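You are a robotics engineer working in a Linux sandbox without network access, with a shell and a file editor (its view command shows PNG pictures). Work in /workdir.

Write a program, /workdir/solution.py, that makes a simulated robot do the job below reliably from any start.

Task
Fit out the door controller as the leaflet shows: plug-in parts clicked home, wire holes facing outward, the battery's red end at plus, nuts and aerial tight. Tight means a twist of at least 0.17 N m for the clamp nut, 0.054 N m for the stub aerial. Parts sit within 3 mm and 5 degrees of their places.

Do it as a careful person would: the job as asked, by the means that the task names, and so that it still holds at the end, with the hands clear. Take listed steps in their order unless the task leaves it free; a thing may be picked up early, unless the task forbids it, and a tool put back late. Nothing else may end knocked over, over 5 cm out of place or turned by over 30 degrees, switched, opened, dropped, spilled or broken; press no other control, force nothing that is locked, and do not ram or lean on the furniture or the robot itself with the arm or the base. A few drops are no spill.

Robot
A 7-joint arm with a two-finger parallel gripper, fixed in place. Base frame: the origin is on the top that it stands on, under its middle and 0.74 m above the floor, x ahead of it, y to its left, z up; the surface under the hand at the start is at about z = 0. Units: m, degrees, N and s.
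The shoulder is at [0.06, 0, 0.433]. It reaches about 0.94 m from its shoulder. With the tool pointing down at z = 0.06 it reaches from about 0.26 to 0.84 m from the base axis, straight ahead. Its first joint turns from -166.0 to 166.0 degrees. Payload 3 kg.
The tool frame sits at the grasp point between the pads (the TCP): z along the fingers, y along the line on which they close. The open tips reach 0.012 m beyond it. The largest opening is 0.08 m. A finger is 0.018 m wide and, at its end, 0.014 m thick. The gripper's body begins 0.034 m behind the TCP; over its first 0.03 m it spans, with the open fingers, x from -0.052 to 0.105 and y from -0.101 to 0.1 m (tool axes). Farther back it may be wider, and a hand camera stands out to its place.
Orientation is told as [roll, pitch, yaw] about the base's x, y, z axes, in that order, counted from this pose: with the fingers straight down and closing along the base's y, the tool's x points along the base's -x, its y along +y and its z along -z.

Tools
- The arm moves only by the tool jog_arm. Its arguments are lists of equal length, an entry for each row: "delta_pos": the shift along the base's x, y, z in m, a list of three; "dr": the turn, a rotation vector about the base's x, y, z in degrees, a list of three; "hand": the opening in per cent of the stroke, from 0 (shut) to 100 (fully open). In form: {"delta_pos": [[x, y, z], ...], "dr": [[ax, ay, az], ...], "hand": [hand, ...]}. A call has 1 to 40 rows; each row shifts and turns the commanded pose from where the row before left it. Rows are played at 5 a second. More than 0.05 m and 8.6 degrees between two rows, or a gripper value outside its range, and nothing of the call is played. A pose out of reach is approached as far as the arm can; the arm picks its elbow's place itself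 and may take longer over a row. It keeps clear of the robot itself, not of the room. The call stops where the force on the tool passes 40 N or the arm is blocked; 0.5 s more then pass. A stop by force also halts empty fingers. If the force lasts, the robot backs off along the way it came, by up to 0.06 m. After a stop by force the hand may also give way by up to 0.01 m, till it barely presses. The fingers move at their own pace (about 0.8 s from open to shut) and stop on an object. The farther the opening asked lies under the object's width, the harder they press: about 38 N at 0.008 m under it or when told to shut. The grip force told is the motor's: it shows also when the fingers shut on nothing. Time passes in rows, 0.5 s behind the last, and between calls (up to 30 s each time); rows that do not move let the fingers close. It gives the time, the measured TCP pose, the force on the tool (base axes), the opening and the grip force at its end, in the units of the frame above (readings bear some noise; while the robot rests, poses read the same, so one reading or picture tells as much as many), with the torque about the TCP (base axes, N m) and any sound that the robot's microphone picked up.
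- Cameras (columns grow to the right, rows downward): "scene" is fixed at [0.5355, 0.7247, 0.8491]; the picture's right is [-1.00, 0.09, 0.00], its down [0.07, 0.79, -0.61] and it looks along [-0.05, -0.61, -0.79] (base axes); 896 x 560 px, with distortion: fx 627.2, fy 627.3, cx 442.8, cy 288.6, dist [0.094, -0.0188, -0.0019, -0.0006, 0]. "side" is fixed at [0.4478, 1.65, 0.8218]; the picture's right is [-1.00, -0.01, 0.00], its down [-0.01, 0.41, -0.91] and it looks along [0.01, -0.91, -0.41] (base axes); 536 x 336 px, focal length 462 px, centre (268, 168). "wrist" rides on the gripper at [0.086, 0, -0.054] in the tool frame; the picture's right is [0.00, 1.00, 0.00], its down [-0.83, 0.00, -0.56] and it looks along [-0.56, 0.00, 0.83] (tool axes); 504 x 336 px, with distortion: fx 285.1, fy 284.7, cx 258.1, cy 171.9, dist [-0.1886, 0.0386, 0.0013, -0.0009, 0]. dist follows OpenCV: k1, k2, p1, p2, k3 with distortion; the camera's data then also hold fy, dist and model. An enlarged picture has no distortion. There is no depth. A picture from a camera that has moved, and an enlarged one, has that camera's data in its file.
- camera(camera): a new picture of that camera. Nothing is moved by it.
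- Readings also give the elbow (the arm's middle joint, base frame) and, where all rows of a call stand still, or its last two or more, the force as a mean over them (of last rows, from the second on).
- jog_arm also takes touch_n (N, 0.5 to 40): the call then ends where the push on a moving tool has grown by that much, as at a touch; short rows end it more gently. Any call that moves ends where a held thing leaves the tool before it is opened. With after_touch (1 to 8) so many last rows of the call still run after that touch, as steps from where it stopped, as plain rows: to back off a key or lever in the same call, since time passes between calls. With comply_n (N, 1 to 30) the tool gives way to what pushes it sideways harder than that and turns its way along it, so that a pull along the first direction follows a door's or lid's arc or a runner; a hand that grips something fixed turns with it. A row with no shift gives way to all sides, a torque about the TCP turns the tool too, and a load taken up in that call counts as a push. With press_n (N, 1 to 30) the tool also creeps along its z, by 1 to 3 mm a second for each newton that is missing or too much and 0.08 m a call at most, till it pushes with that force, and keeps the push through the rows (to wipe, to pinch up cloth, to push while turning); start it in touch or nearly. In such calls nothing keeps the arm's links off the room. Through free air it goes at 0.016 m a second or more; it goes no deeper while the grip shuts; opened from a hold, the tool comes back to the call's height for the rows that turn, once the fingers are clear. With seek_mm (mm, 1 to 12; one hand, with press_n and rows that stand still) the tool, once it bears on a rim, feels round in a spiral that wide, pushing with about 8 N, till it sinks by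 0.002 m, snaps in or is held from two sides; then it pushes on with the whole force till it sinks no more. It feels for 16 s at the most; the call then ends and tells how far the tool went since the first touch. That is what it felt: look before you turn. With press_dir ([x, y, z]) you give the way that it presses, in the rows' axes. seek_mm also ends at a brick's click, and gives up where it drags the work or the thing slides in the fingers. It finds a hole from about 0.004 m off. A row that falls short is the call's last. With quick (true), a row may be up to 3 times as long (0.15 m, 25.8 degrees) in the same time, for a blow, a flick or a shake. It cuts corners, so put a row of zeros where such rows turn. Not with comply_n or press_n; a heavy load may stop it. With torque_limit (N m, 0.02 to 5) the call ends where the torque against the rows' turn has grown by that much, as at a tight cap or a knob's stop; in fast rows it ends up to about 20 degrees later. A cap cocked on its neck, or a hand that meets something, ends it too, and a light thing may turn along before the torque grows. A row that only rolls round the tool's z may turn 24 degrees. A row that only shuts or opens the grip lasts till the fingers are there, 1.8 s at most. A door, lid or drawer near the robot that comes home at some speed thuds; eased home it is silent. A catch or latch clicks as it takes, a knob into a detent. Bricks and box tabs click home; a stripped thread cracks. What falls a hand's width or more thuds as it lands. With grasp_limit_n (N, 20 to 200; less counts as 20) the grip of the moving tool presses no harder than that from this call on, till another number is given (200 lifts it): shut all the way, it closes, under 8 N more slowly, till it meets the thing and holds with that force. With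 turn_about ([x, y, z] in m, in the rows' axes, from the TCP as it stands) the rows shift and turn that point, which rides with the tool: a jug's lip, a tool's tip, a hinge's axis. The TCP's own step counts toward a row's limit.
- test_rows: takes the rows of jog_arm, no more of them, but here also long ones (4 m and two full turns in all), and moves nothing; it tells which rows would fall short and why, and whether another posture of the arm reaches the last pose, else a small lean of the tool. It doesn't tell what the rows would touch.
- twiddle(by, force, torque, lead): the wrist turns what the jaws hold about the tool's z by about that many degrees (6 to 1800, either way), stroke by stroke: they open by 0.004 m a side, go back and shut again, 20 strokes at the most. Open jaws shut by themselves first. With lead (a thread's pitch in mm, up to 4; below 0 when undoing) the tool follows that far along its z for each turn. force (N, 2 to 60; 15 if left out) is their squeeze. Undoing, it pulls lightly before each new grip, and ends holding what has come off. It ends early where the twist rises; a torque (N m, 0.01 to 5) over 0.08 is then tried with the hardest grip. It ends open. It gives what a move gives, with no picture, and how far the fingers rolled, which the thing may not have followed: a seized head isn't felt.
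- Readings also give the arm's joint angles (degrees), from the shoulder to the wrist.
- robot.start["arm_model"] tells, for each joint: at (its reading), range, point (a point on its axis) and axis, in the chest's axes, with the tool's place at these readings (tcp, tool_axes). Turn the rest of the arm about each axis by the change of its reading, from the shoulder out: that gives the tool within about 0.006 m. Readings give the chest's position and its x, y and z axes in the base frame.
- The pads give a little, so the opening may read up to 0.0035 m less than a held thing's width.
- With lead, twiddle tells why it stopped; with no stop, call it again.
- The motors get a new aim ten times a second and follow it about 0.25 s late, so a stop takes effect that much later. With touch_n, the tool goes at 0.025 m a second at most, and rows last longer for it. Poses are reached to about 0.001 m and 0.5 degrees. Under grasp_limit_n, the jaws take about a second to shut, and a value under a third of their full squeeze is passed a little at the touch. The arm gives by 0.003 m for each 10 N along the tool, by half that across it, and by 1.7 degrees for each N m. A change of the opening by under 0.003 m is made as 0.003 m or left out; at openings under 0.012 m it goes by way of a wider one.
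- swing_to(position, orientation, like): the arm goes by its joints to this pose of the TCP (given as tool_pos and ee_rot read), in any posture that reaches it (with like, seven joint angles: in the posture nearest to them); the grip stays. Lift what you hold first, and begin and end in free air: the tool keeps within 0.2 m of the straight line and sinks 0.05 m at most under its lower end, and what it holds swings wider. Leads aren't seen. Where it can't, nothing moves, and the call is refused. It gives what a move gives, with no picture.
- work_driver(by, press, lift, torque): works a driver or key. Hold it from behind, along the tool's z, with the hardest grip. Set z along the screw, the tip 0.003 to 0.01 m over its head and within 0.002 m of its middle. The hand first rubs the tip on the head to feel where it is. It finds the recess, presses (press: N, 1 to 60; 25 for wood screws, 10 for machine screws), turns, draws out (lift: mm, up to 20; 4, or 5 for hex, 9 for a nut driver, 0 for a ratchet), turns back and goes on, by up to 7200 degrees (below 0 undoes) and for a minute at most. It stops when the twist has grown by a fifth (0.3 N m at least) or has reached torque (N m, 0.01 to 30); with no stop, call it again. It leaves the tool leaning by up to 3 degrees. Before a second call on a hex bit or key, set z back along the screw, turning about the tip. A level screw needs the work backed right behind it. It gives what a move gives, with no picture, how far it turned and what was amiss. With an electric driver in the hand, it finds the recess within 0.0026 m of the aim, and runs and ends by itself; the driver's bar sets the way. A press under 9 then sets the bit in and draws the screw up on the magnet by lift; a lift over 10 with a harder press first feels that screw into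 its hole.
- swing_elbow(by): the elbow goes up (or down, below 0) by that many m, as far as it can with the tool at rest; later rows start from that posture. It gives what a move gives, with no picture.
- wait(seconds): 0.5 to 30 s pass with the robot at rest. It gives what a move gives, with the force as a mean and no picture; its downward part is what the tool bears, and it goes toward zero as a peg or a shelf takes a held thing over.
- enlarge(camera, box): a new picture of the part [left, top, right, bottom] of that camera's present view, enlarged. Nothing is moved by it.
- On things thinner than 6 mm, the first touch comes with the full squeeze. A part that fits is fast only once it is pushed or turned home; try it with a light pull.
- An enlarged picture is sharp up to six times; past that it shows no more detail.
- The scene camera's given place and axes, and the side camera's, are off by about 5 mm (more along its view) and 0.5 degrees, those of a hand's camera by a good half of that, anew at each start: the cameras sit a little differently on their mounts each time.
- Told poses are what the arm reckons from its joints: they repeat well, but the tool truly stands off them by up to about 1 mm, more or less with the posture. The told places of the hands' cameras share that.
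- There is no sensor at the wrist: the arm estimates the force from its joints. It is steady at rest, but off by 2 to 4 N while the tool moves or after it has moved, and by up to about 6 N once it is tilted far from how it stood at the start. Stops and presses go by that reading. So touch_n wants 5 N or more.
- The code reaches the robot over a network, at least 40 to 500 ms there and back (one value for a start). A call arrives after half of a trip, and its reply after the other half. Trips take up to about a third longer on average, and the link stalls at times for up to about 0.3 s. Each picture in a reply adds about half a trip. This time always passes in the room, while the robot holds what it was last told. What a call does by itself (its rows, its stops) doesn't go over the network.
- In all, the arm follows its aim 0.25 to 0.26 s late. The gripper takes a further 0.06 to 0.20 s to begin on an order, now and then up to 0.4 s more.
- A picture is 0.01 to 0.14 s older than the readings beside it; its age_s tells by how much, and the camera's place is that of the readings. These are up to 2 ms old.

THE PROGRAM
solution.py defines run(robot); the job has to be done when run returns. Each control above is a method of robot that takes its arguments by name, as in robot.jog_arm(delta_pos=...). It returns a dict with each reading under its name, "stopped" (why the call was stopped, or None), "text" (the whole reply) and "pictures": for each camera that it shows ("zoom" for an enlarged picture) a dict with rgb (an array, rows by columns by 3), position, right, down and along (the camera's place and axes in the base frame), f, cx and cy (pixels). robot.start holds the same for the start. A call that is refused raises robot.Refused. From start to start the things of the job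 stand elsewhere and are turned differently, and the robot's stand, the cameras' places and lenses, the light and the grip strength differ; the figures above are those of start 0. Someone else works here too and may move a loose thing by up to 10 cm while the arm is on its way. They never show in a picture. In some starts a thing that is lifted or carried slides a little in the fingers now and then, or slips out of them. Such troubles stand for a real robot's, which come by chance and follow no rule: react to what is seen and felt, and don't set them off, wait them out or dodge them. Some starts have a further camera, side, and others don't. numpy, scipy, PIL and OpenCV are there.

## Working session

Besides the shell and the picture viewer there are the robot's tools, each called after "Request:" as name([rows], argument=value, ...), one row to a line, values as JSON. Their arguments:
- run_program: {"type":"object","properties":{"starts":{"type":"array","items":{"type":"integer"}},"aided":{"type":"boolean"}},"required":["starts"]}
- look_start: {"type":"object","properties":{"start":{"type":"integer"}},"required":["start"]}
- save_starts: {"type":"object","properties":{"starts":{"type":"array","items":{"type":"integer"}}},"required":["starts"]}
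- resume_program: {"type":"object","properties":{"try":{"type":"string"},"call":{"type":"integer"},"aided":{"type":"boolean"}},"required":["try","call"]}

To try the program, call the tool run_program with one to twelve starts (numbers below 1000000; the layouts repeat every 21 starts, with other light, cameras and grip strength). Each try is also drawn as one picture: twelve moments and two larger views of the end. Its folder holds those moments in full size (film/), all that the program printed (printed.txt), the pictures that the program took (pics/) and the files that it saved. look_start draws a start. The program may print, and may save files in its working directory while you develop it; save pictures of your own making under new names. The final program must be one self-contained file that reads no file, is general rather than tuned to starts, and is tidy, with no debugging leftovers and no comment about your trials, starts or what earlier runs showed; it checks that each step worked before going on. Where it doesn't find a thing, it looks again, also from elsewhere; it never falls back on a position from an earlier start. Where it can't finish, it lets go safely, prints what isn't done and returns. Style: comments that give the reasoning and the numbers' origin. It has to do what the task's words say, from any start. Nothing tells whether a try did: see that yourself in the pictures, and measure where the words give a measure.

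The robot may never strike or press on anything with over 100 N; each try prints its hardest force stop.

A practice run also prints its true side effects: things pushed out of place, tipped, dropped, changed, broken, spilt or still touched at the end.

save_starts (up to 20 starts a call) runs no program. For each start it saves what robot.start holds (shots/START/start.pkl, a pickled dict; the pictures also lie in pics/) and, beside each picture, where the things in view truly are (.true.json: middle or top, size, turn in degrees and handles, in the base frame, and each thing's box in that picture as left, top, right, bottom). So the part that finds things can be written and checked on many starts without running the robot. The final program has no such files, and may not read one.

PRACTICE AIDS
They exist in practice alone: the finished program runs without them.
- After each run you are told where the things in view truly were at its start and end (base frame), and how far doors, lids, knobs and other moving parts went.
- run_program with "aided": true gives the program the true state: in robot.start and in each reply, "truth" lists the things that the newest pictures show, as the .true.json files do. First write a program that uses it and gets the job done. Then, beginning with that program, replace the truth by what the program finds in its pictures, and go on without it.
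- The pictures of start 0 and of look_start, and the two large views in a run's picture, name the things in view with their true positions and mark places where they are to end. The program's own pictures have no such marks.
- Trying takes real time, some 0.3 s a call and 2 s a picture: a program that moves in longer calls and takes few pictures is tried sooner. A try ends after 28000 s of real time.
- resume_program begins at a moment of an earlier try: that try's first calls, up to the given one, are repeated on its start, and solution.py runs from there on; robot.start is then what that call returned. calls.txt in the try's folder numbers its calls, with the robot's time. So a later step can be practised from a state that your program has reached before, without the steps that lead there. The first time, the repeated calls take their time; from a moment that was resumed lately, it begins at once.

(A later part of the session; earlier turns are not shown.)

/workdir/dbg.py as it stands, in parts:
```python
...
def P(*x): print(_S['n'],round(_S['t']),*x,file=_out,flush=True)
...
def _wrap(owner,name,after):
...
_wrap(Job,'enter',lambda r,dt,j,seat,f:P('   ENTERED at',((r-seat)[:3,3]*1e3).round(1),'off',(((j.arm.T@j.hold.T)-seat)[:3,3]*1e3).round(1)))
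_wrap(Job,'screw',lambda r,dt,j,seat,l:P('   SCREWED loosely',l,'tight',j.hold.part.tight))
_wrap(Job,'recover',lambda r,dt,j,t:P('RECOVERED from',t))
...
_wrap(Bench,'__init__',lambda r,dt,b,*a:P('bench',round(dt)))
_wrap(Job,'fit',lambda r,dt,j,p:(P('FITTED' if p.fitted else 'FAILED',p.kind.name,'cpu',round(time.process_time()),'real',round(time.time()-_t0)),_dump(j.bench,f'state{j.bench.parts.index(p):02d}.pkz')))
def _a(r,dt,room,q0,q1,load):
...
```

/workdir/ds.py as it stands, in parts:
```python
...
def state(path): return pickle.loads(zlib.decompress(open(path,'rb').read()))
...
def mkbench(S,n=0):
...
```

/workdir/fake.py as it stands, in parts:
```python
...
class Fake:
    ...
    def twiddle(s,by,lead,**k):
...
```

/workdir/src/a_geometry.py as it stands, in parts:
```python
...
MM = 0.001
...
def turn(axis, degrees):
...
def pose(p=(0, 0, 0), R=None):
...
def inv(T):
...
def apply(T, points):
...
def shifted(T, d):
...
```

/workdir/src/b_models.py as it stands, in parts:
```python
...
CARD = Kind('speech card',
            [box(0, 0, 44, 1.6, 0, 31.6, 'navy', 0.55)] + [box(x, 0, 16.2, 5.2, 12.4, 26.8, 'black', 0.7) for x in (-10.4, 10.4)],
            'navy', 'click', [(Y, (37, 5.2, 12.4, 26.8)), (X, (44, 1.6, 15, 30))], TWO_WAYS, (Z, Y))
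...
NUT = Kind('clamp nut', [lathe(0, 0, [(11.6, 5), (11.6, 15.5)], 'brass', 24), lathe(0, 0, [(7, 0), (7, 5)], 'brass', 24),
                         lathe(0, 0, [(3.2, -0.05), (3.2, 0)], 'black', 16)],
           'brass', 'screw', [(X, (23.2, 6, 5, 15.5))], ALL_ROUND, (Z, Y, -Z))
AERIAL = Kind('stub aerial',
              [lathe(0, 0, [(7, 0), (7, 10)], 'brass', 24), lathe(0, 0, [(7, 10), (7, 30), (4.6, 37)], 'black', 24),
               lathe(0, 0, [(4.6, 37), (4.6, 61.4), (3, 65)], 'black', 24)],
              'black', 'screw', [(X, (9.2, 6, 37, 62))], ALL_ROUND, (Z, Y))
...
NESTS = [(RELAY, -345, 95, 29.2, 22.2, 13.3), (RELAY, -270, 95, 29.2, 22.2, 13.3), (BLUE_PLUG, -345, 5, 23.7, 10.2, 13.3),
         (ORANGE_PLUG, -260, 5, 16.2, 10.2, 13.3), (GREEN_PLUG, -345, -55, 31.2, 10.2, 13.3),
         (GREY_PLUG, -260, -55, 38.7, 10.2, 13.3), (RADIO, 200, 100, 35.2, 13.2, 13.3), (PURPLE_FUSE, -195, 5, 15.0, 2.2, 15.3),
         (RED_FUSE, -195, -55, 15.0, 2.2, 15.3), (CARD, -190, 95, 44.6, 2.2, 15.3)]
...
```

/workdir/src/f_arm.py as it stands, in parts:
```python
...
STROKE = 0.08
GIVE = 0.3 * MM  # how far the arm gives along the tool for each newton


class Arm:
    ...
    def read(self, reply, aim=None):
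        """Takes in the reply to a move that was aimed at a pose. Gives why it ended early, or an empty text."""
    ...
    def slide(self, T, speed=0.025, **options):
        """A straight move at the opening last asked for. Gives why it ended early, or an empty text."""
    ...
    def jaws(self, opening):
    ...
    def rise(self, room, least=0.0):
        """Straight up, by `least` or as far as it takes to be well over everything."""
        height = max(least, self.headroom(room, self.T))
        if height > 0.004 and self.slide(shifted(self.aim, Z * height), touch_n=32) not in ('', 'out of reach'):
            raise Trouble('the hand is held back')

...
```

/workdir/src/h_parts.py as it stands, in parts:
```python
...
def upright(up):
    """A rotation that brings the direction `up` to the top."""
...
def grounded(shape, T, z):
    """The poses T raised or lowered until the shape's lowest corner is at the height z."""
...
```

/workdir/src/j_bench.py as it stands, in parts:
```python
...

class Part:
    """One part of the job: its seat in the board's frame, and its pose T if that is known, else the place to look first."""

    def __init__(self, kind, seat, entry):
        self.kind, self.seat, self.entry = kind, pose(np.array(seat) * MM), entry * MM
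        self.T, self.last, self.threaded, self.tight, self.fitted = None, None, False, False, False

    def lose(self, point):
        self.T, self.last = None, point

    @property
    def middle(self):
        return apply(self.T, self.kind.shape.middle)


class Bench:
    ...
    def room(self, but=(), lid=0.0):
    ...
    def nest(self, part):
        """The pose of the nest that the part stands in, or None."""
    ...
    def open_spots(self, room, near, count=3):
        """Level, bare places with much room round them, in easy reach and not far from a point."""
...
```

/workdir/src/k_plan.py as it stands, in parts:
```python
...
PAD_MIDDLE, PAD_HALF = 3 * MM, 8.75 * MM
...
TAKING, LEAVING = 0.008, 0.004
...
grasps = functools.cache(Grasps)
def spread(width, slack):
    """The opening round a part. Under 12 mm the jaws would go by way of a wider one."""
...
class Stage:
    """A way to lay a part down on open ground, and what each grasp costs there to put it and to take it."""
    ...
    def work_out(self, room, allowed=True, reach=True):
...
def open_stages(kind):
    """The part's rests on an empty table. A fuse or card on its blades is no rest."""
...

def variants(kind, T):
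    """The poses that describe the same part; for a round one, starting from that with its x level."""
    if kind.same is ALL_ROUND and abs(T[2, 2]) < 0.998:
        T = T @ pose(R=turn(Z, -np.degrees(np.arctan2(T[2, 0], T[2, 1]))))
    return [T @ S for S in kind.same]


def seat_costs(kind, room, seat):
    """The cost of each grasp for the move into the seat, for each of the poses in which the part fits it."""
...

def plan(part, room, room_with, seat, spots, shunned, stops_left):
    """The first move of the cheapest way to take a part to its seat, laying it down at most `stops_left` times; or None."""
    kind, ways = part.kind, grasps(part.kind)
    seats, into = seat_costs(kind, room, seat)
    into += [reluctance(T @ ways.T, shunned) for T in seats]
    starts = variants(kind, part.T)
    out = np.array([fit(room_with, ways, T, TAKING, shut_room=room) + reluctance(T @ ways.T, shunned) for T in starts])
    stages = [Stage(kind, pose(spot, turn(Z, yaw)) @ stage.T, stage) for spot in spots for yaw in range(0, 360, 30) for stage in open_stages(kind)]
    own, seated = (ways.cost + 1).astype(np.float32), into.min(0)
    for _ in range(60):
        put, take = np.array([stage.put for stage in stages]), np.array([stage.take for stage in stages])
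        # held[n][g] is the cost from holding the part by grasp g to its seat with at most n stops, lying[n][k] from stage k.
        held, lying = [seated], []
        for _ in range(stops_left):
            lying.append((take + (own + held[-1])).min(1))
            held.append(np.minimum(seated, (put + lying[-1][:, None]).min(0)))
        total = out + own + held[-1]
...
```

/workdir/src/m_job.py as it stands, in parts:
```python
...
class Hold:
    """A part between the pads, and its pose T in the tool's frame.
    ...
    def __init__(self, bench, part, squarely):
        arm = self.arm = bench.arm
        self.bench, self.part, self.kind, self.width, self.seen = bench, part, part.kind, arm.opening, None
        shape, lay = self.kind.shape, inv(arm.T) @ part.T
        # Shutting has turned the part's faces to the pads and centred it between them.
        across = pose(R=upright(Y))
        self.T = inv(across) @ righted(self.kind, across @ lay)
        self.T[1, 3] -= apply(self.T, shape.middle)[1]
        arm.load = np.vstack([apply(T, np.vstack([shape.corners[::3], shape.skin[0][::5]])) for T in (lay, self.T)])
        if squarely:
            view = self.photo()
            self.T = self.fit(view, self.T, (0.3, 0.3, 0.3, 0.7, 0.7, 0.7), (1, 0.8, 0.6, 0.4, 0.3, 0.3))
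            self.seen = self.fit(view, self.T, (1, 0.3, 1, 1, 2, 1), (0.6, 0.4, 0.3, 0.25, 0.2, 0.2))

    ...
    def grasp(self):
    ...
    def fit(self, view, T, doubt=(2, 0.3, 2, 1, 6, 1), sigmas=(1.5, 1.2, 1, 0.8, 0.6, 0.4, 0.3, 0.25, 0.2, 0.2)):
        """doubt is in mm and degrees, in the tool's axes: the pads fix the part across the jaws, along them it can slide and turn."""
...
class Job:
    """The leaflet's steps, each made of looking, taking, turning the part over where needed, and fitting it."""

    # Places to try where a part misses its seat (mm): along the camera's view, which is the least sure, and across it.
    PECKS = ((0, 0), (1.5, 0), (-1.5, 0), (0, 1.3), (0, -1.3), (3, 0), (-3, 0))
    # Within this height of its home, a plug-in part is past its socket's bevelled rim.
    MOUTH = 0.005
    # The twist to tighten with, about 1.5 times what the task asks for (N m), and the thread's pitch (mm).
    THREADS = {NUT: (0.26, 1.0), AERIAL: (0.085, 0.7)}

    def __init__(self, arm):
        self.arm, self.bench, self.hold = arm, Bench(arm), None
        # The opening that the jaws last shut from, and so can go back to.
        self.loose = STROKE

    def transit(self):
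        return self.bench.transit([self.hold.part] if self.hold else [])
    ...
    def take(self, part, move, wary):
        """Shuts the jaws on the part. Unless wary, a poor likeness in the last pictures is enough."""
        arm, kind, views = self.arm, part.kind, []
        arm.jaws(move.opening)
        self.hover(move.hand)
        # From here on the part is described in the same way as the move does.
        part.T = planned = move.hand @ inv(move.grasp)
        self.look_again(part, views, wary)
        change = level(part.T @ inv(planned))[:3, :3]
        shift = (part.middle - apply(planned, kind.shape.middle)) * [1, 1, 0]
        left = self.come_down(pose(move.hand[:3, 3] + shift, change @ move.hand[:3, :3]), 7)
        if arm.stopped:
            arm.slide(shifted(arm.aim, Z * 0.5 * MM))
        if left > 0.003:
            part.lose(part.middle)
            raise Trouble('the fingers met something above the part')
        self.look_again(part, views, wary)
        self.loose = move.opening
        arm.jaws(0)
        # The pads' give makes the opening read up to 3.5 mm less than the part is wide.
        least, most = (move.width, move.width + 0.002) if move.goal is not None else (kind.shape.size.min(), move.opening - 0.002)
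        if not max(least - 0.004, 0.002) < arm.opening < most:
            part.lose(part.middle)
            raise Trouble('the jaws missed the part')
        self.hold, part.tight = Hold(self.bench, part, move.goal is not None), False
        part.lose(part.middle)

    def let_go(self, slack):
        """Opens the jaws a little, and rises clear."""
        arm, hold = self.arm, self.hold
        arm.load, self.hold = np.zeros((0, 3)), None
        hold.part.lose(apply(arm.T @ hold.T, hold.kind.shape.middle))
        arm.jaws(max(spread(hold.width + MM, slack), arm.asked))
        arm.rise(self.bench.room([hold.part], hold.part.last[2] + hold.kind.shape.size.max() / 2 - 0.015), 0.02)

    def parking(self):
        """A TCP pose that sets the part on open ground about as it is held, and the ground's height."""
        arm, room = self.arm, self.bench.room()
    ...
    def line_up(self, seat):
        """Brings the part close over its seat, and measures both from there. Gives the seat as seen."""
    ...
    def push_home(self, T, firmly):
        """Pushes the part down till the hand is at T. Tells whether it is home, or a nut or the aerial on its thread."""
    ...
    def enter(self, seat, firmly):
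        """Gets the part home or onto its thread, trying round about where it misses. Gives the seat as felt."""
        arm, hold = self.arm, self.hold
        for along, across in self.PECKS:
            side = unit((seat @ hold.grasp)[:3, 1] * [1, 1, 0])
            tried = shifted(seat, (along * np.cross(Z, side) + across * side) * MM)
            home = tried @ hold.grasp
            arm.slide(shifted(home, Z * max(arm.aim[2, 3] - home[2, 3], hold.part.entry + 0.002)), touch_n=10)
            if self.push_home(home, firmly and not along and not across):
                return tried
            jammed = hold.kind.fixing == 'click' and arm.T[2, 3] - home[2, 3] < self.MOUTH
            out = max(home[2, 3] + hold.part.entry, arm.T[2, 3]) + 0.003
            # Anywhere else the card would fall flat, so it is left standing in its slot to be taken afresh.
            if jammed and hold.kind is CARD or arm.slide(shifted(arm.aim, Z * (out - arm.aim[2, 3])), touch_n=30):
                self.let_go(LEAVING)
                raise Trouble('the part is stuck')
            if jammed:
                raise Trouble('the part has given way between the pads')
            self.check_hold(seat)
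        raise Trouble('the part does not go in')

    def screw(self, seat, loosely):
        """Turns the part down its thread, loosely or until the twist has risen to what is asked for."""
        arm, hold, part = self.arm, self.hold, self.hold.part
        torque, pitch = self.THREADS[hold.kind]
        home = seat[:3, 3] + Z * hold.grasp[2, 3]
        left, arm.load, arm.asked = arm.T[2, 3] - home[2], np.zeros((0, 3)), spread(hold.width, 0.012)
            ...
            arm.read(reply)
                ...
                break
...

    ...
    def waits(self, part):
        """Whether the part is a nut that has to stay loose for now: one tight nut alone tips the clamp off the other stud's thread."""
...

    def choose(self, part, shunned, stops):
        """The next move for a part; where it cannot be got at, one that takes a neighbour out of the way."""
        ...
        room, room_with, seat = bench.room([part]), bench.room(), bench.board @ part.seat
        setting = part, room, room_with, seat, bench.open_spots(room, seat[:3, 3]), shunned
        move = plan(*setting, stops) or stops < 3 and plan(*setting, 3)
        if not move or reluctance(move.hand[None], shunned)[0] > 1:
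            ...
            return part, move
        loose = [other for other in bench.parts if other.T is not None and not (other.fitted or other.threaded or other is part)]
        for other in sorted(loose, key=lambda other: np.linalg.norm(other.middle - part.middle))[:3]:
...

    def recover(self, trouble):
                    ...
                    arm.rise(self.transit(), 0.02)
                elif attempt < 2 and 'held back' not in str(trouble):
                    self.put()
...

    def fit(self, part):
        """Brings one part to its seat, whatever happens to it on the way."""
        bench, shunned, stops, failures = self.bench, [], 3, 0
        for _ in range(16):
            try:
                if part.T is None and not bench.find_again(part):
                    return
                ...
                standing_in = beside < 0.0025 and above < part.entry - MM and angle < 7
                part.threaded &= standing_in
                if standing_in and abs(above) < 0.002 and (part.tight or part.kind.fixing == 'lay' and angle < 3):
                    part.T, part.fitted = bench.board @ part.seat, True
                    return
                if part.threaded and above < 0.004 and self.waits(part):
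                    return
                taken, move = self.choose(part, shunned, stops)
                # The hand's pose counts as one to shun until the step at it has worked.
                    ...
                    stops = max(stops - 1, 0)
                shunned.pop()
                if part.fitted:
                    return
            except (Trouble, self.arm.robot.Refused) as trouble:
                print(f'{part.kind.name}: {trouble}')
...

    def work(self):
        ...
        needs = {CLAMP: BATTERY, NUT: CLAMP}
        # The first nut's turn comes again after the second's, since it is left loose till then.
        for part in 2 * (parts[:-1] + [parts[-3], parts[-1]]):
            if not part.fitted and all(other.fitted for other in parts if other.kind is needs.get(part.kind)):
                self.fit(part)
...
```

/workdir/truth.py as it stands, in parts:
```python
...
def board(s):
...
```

```bash
cd /workdir && cat > t35.py <<'EOF'
from ds import *
S=state('runs/015_start12/state09.pkz');b=mkbench(S);part=b.parts[9]
for p in b.parts[:9]: p.T,p.fitted=b.board@p.seat,True
ways=grasps(CARD);room,room_with,seat=b.room([part]),b.room(),b.board@part.seat
seats,into=seat_costs(CARD,room,seat)
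out=np.array([fit(room_with,ways,T,TAKING,shut_room=room) for T in variants(CARD,part.T)])
ang=np.degrees(np.arctan2(ways.T[:,1,2],-ways.T[:,2,2])).round()
X_=ways.width>.04
print('in',sorted(set(ang[X_&np.isfinite(into.min(0))])))
print('out',sorted(set(ang[X_&np.isfinite(out.min(0))])))
for a in (40,45,50,55,60):
    i=np.flatnonzero(X_&(np.abs(ang)==a));pads=ways.T[i,:3,3]+ways.T[i,:3,2]*PAD_MIDDLE
    print(a,len(i),sorted(set(np.abs(pads[:,1]*1e3).round(1))))
EOF
OMP_NUM_THREADS=1 python3 t35.py
```

```text
in [np.float64(-45.0), np.float64(-40.0), np.float64(-35.0), np.float64(-30.0), np.float64(-25.0), np.float64(-20.0), np.float64(-15.0), np.float64(-10.0), np.float64(-5.0), np.float64(0.0), np.float64(5.0), np.float64(10.0), np.float64(15.0), np.float64(20.0), np.float64(25.0), np.float64(30.0), np.float64(35.0), np.float64(40.0), np.float64(45.0)]
out [np.float64(-110.0), np.float64(-100.0), np.float64(-95.0), np.float64(-90.0), np.float64(-85.0), np.float64(-80.0), np.float64(-70.0), np.float64(70.0), np.float64(80.0), np.float64(85.0), np.float64(90.0), np.float64(95.0), np.float64(100.0), np.float64(110.0)]
40 260 [np.float64(0.0), np.float64(1.0), np.float64(2.0), np.float64(3.0), np.float64(4.0), np.float64(5.0), np.float64(6.0), np.float64(7.0), np.float64(8.0), np.float64(9.0), np.float64(10.0)]
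45 264 [np.float64(0.0), np.float64(1.0), np.float64(2.0), np.float64(3.0), np.float64(4.0), np.float64(5.0), np.float64(6.0), np.float64(7.0), np.float64(8.0), np.float64(9.0), np.float64(10.0)]
50 264 [np.float64(0.0), np.float64(1.0), np.float64(2.0), np.float64(3.0), np.float64(4.0), np.float64(5.0), np.float64(6.0), np.float64(7.0), np.float64(8.0), np.float64(9.0), np.float64(10.0)]
55 264 [np.float64(0.0), np.float64(1.0), np.float64(2.0), np.float64(3.0), np.float64(4.0), np.float64(5.0), np.float64(6.0), np.float64(7.0), np.float64(8.0), np.float64(9.0), np.float64(10.0)]
60 264 [np.float64(0.0), np.float64(1.0), np.float64(2.0), np.float64(3.0), np.float64(4.0), np.float64(5.0), np.float64(6.0), np.float64(7.0), np.float64(8.0), np.float64(9.0), np.float64(10.0)]
```

```bash
cd /workdir && python3 - <<'EOF'
def sub(path, old, new, count=1):
    s=open(path).read()
    assert s.count(old)>=1, (path, old)
    open(path,'w').write(s.replace(old,new,count))
sub('src/j_bench.py','''class Part:
''','''# How far a nut or the aerial has been screwed on.
OFF, LOOSE, SNUG, TIGHT = range(4)


class Part:
''')
sub('src/j_bench.py',"self.T, self.last, self.threaded, self.tight, self.fitted = None, None, False, False, False","self.T, self.last, self.screwed, self.fitted = None, None, OFF, False")
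sub('src/f_arm.py',"""        if height > 0.004 and self.slide(shifted(self.aim, Z * height), touch_n=32) not in ('', 'out of reach'):""",
"""        if height > 0.004 and self.slide(shifted(self.aim, Z * height), touch_n=PULL) not in ('', 'out of reach'):""")
sub('src/f_arm.py',"""GIVE = 0.3 * MM  # how far the arm gives along the tool for each newton
""","""GIVE = 0.3 * MM  # how far the arm gives along the tool for each newton
PULL = 15  # N; more than the battery's weight and the force reading's error together, less than lifts the chassis
""")
p='src/m_job.py'
sub(p,"""        self.bench, self.part, self.kind, self.width, self.seen = bench, part, part.kind, arm.opening, None
""","""        self.bench, self.part, self.kind, self.width, self.seen = bench, part, part.kind, arm.opening, None
        # Whether the part may be fast in its seat, and so must not be lifted.
        self.fast = part.screwed > OFF
""")
sub(p,"        self.hold, part.tight = Hold(self.bench, part, move.goal is not None), False\n","        self.hold = Hold(self.bench, part, move.goal is not None)\n")
sub(p,"arm.slide(shifted(arm.aim, Z * (out - arm.aim[2, 3])), touch_n=30)","arm.slide(shifted(arm.aim, Z * (out - arm.aim[2, 3])), touch_n=PULL)")
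s=open(p).read()
a=s.index("    def screw(self");b=s.index("    def choose(self")
s=s[:a]+'''    def due(self, part):
        """How far to screw a part on for now.

        A nut that bears on one end of the clamp tips it over the battery's edge, off the other stud's thread or hard
        against the other nut. So the two are done up by turns, neither more than one step ahead.
        """
        return min([TIGHT] + [other.screwed + 1 for other in self.bench.parts if other.kind is part.kind and other is not part])

    def screw(self, seat):
        """Turns the part down its thread as far as is due."""
        arm, hold, due = self.arm, self.hold, self.due(self.hold.part)
        least, pitch = self.THREADS[hold.kind]
        home = seat[:3, 3] + Z * hold.grasp[2, 3]
        left, arm.load, arm.asked = arm.T[2, 3] - home[2], np.zeros((0, 3)), spread(hold.width, 0.012)
        hold.part.screwed = LOOSE
        # The hand wanders as it works, so it is set true after every two turns. Loose is about two turns short of the end.
        for _ in range(round(left / 0.002) - 1 if due == LOOSE else 6):
            # Once the fingers have rolled past the thread's end, they slip: then they grip harder, and less twist has to do.
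            slipping = left < -1.5 * pitch * MM
            torque = least * (0.47 if due < TIGHT else 1.25 if slipping else 1.55)
            reply = arm.robot.twiddle(by=720, force=40 if slipping and due == TIGHT else 20, torque=torque, lead=pitch)
            arm.read(reply)
            left -= pitch * MM * reply.get('fingers rolled', 0) / 360
            arm.slide(pose(home + Z * max(left, 0), upright(-arm.T[:3, 2]) @ arm.T[:3, :3]), touch_n=10)
            if due > LOOSE and 'rose to the torque' in reply['text'] or due == SNUG and slipping:
                hold.part.screwed = due
                break
            if reply.get('fingers rolled', 0) < 90:
                break

    def seat(self, seat, standing_in, firmly):
        """Fits the held part, which may stand in its seat already."""
        arm, hold = self.arm, self.hold
        part, screws = hold.part, hold.kind.fixing == 'screw'
        above = (arm.T @ hold.T - seat)[2, 3]
        # One that was right down before the push has had its click already.
        if standing_in and (screws or self.push_home(shifted(arm.aim, -Z * above), True) or above < MM):
            seat = shifted(seat, (arm.T @ hold.T - seat)[:3, 3] * [1, 1, 0])
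        else:
            seat = self.enter(self.line_up(seat), firmly)
        hold.fast, part.fitted = True, part.kind.fixing == 'click'
        if screws:
            self.screw(seat)
        self.let_go(LEAVING)

'''+s[b:]
open(p,'w').write(s)
sub(p,'''    # The twist to tighten with, about 1.5 times what the task asks for (N m), and the thread's pitch (mm).
    THREADS = {NUT: (0.26, 1.0), AERIAL: (0.085, 0.7)}''','''    # The least twist that the task counts as tight (N m), and the thread's pitch (mm).
    THREADS = {NUT: (0.17, 1.0), AERIAL: (0.054, 0.7)}''')
sub(p,'''        hold.part.lose(apply(arm.T @ hold.T, hold.kind.shape.middle))
        arm.jaws(max(spread(hold.width + MM, slack), arm.asked))
        arm.rise(self.bench.room([hold.part], hold.part.last[2] + hold.kind.shape.size.max() / 2 - 0.015), 0.02)
''','''        hold.part.lose(apply(arm.T @ hold.T, hold.kind.shape.middle))
        if hold.part.fitted:
            hold.part.T = self.bench.board @ hold.part.seat
        arm.jaws(max(spread(hold.width + MM, slack), arm.asked))
        arm.rise(self.bench.room([hold.part], hold.part.last[2] + hold.kind.shape.size.max() / 2 - 0.015), 0.02)
''')
sub(p,"not (other.fitted or other.threaded or other is part)","not (other.fitted or other.screwed or other is part)")
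sub(p,'''                elif attempt < 2 and 'held back' not in str(trouble):''','''                elif self.hold.fast:
                    self.let_go(LEAVING)
                elif attempt < 2 and 'held back' not in str(trouble):''')
sub(p,'''                part.threaded &= standing_in
                if standing_in and abs(above) < 0.002 and (part.tight or part.kind.fixing == 'lay' and angle < 3):
                    part.T, part.fitted = bench.board @ part.seat, True
                    return
                if part.threaded and above < 0.004 and self.waits(part):
                    return
''','''                part.screwed = part.screwed if standing_in else OFF
                if standing_in and abs(above) < 0.002 and (part.screwed == TIGHT or part.kind.fixing == 'lay' and angle < 3):
                    part.T, part.fitted = bench.board @ part.seat, True
                    return
                if TIGHT > part.screwed >= self.due(part) and above < 0.004:
                    return
''')
sub(p,'''        # The first nut's turn comes again after the second's, since it is left loose till then.
        for part in 2 * (parts[:-1] + [parts[-3], parts[-1]]):
''','''        # Each nut has two turns before the aerial's: one to get it on, one to tighten it.
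        for part in 2 * (parts[:-1] + parts[-3:]):
''')
sub(p,'''        for _ in range(16):
            try:
                if part.T is None''','''        for _ in range(16):
            try:
                if part.fitted or part.T is None''')
sub(p,'''                shunned.pop()
                if part.fitted:
                    return
''','''                shunned.pop()
''')
sub(p,"""        setting = part, room, room_with, seat, bench.open_spots(room, seat[:3, 3]), shunned
""","""        setting = part, room, room_with, seat, stages_for(part.kind, room, bench.board, bench.open_spots(room, seat[:3, 3])), shunned
""")
p='src/k_plan.py'
sub(p,'''def variants(kind, T):''','''def stages_for(kind, room, board, spots):
    """The ways to lay a part down for a new grasp: at the open spots, and for the card across the wide nests."""
    stages = [Stage(kind, pose(spot, turn(Z, yaw)) @ stage.T, stage) for spot in spots for yaw in range(0, 360, 30) for stage in open_stages(kind)]
    # Flat on the table, the card is too low for pads that lean far enough to stand it up. Its chips, 19.6 mm up, bridge a nest.
    for (_, x, y, _, width, top), yaw in itertools.product(NESTS if kind is CARD else (), (90, -90)):
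        if width > 10:
            T = board @ pose(np.array([x, y, top + 2.6]) * MM, turn(Z, yaw) @ upright(Y)) @ pose(-Z * 19.6 * MM)
            stages.append(Stage(kind, T).work_out(room, reach=False))
    return stages


def variants(kind, T):''')
sub(p,"def plan(part, room, room_with, seat, spots, shunned, stops_left):","def plan(part, room, room_with, seat, stages, shunned, stops_left):")
sub(p,"""    stages = [Stage(kind, pose(spot, turn(Z, yaw)) @ stage.T, stage) for spot in spots for yaw in range(0, 360, 30) for stage in open_stages(kind)]
    own, seated""","""    own, seated""")
sub('dbg.py',"_wrap(Job,'screw',lambda r,dt,j,seat,l:P('   SCREWED loosely',l,'tight',j.hold.part.tight))","_wrap(Job,'screw',lambda r,dt,j,seat:P('   SCREWED',j.hold.part.screwed))")
sub('dbg.py',"P('FITTED' if p.fitted else 'FAILED',","P('FITTED' if p.fitted else 'LEFT' if p.screwed else 'FAILED',")
EOF
cat > t35.py <<'EOF'
from ds import *
for run in sorted(glob.glob('runs/01[45]_start*')):
    S=state(run+'/stock.pkz');b=mkbench(S);part=b.parts[9]
    for p in b.parts[:9]: p.T,p.fitted=b.board@p.seat,True
    part.T=grounded(CARD.shape,b.board@pose([-.19,.05,0],turn(Z,25)@upright(Y)),.008);line=run[5:]
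    for k in range(3):
        t=time.time();room,room_with,seat=b.room([part]),b.room(),b.board@part.seat
        m=plan(part,room,room_with,seat,stages_for(CARD,room,b.board,b.open_spots(room,seat[:3,3])),[],3-k)
        if m is None: line+=' NONE';break
        lean=lambda H:round(np.degrees(np.arccos(min(-H[2,2],1)))*np.sign(H[2,0]+1e-9))
        line+=f" | {lean(m.hand)}->{lean(m.goal@m.grasp)} pad {(apply(m.grasp,Z*PAD_MIDDLE)*1e3).round(1)} {(apply(inv(b.board)@m.goal,CARD.shape.middle)*1e3).round()} {time.time()-t:.0f}s"
        if m.seats: break
        part.T=m.goal
    print(line)
EOF
OMP_NUM_THREADS=1 python3 t35.py
```

```text
014_start1 | 5->5 pad [ 0.   8.  20.4] [-341.   95.   16.] 5s | 55->-35 pad [ 0.   8.  24.6] [-105.   50.   35.] 4s
014_start15 | -10->-10 pad [ 0.   8.  20.4] [-349.   95.   16.] 6s | 45->-45 pad [ 0.   8.  26.8] [-105.   50.   35.] 5s
014_start16 | 10->10 pad [ 0.   9.  20.4] [-341.   95.   16.] 4s | 55->-35 pad [ 0.   8.  26.8] [-105.   50.   35.] 4s
014_start17 | 10->10 pad [ 0.   9.  18.2] [-264.  -55.   16.] 4s | 50->-40 pad [ 0.   8.  31.1] [-105.   50.   35.] 3s
014_start18 | 5->5 pad [ 0.   8.  20.4] [-341.   95.   16.] 3s | 55->-35 pad [ 0.   8.  26.8] [-105.   50.   35.] 3s
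014_start2 NONE
014_start5 | -5->-5 pad [ 0.   8.  20.4] [-349.   95.   16.] 3s | 50->-40 pad [ 0.  10.  26.8] [-105.   50.   35.] 3s
014_start8 | -5->-5 pad [ 0.   7.  20.4] [-349.   95.   16.] 3s | 45->-45 pad [ 0.   8.  26.8] [-105.   50.   35.] 3s
015_start12 | 0->0 pad [ 0.   7.  20.4] [-264.    5.   16.] 4s | 50->-40 pad [ 0.   8.  31.1] [-105.   50.   35.] 3s
015_start17 | 5->5 pad [ 0.   8.  20.4] [-264.  -55.   16.] 4s | 50->-40 pad [ 0.   8.  31.1] [-105.   50.   35.] 3s
015_start19 | -5->-5 pad [ 0.   9.  20.4] [-349.   95.   16.] 4s | 50->-40 pad [ 0.  10.  26.8] [-105.   50.   35.] 3s
015_start2 NONE
```

```bash
cd /workdir && ls && wc -l src/* && cat mk.sh snap.sh fk.sh
```

```text
ba.py
bak
dbg.py
devlib.py
ds.py
dv.py
e1.py
e2.py
e3.py
e4.py
fake.py
fk.py
fk.sh
lg.py
mk.sh
mont.py
ortho.py
pics
runs
shots
snap.sh
solution.py
src
start0
t1.py
t10.py
t11.py
t12.py
t13.py
t14.py
t15.py
t16.py
t17.py
t18.py
t19.py
t2.py
t20.py
t21.py
t22.py
t23.py
t24.py
t25.py
t26.py
t27.py
t28.py
t29.py
t3.py
t30.py
t31.py
t32.py
t33.py
t34.py
t35.py
t4.py
t5.py
t6.py
t7.py
t8.py
t9.py
tmp
truth.py
v
x_first.py
x_late.py
x_stock.py
   197 src/a_geometry.py
   146 src/b_models.py
   135 src/c_vision.py
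   103 src/d_kinematics.py
   176 src/e_room.py
   177 src/f_arm.py
   120 src/g_board.py
   219 src/h_parts.py
   101 src/i_table.py
   220 src/j_bench.py
   242 src/k_plan.py
   413 src/m_job.py
  2249 total
#!/bin/bash
cat src/*.py "$@" > solution.py
#!/bin/bash
d=bak/$(date +%d_%H%M%S)_$1; mkdir -p $d; cp -r src $d/; echo $d
#!/bin/bash
cd /workdir; export OMP_NUM_THREADS=1 OPENBLAS_NUM_THREADS=1; ./mk.sh dbg.py $EXTRA
for n in "$@"; do (timeout 560 python3 fk.py $n 2>&1 | tail -5) & done; wait
```

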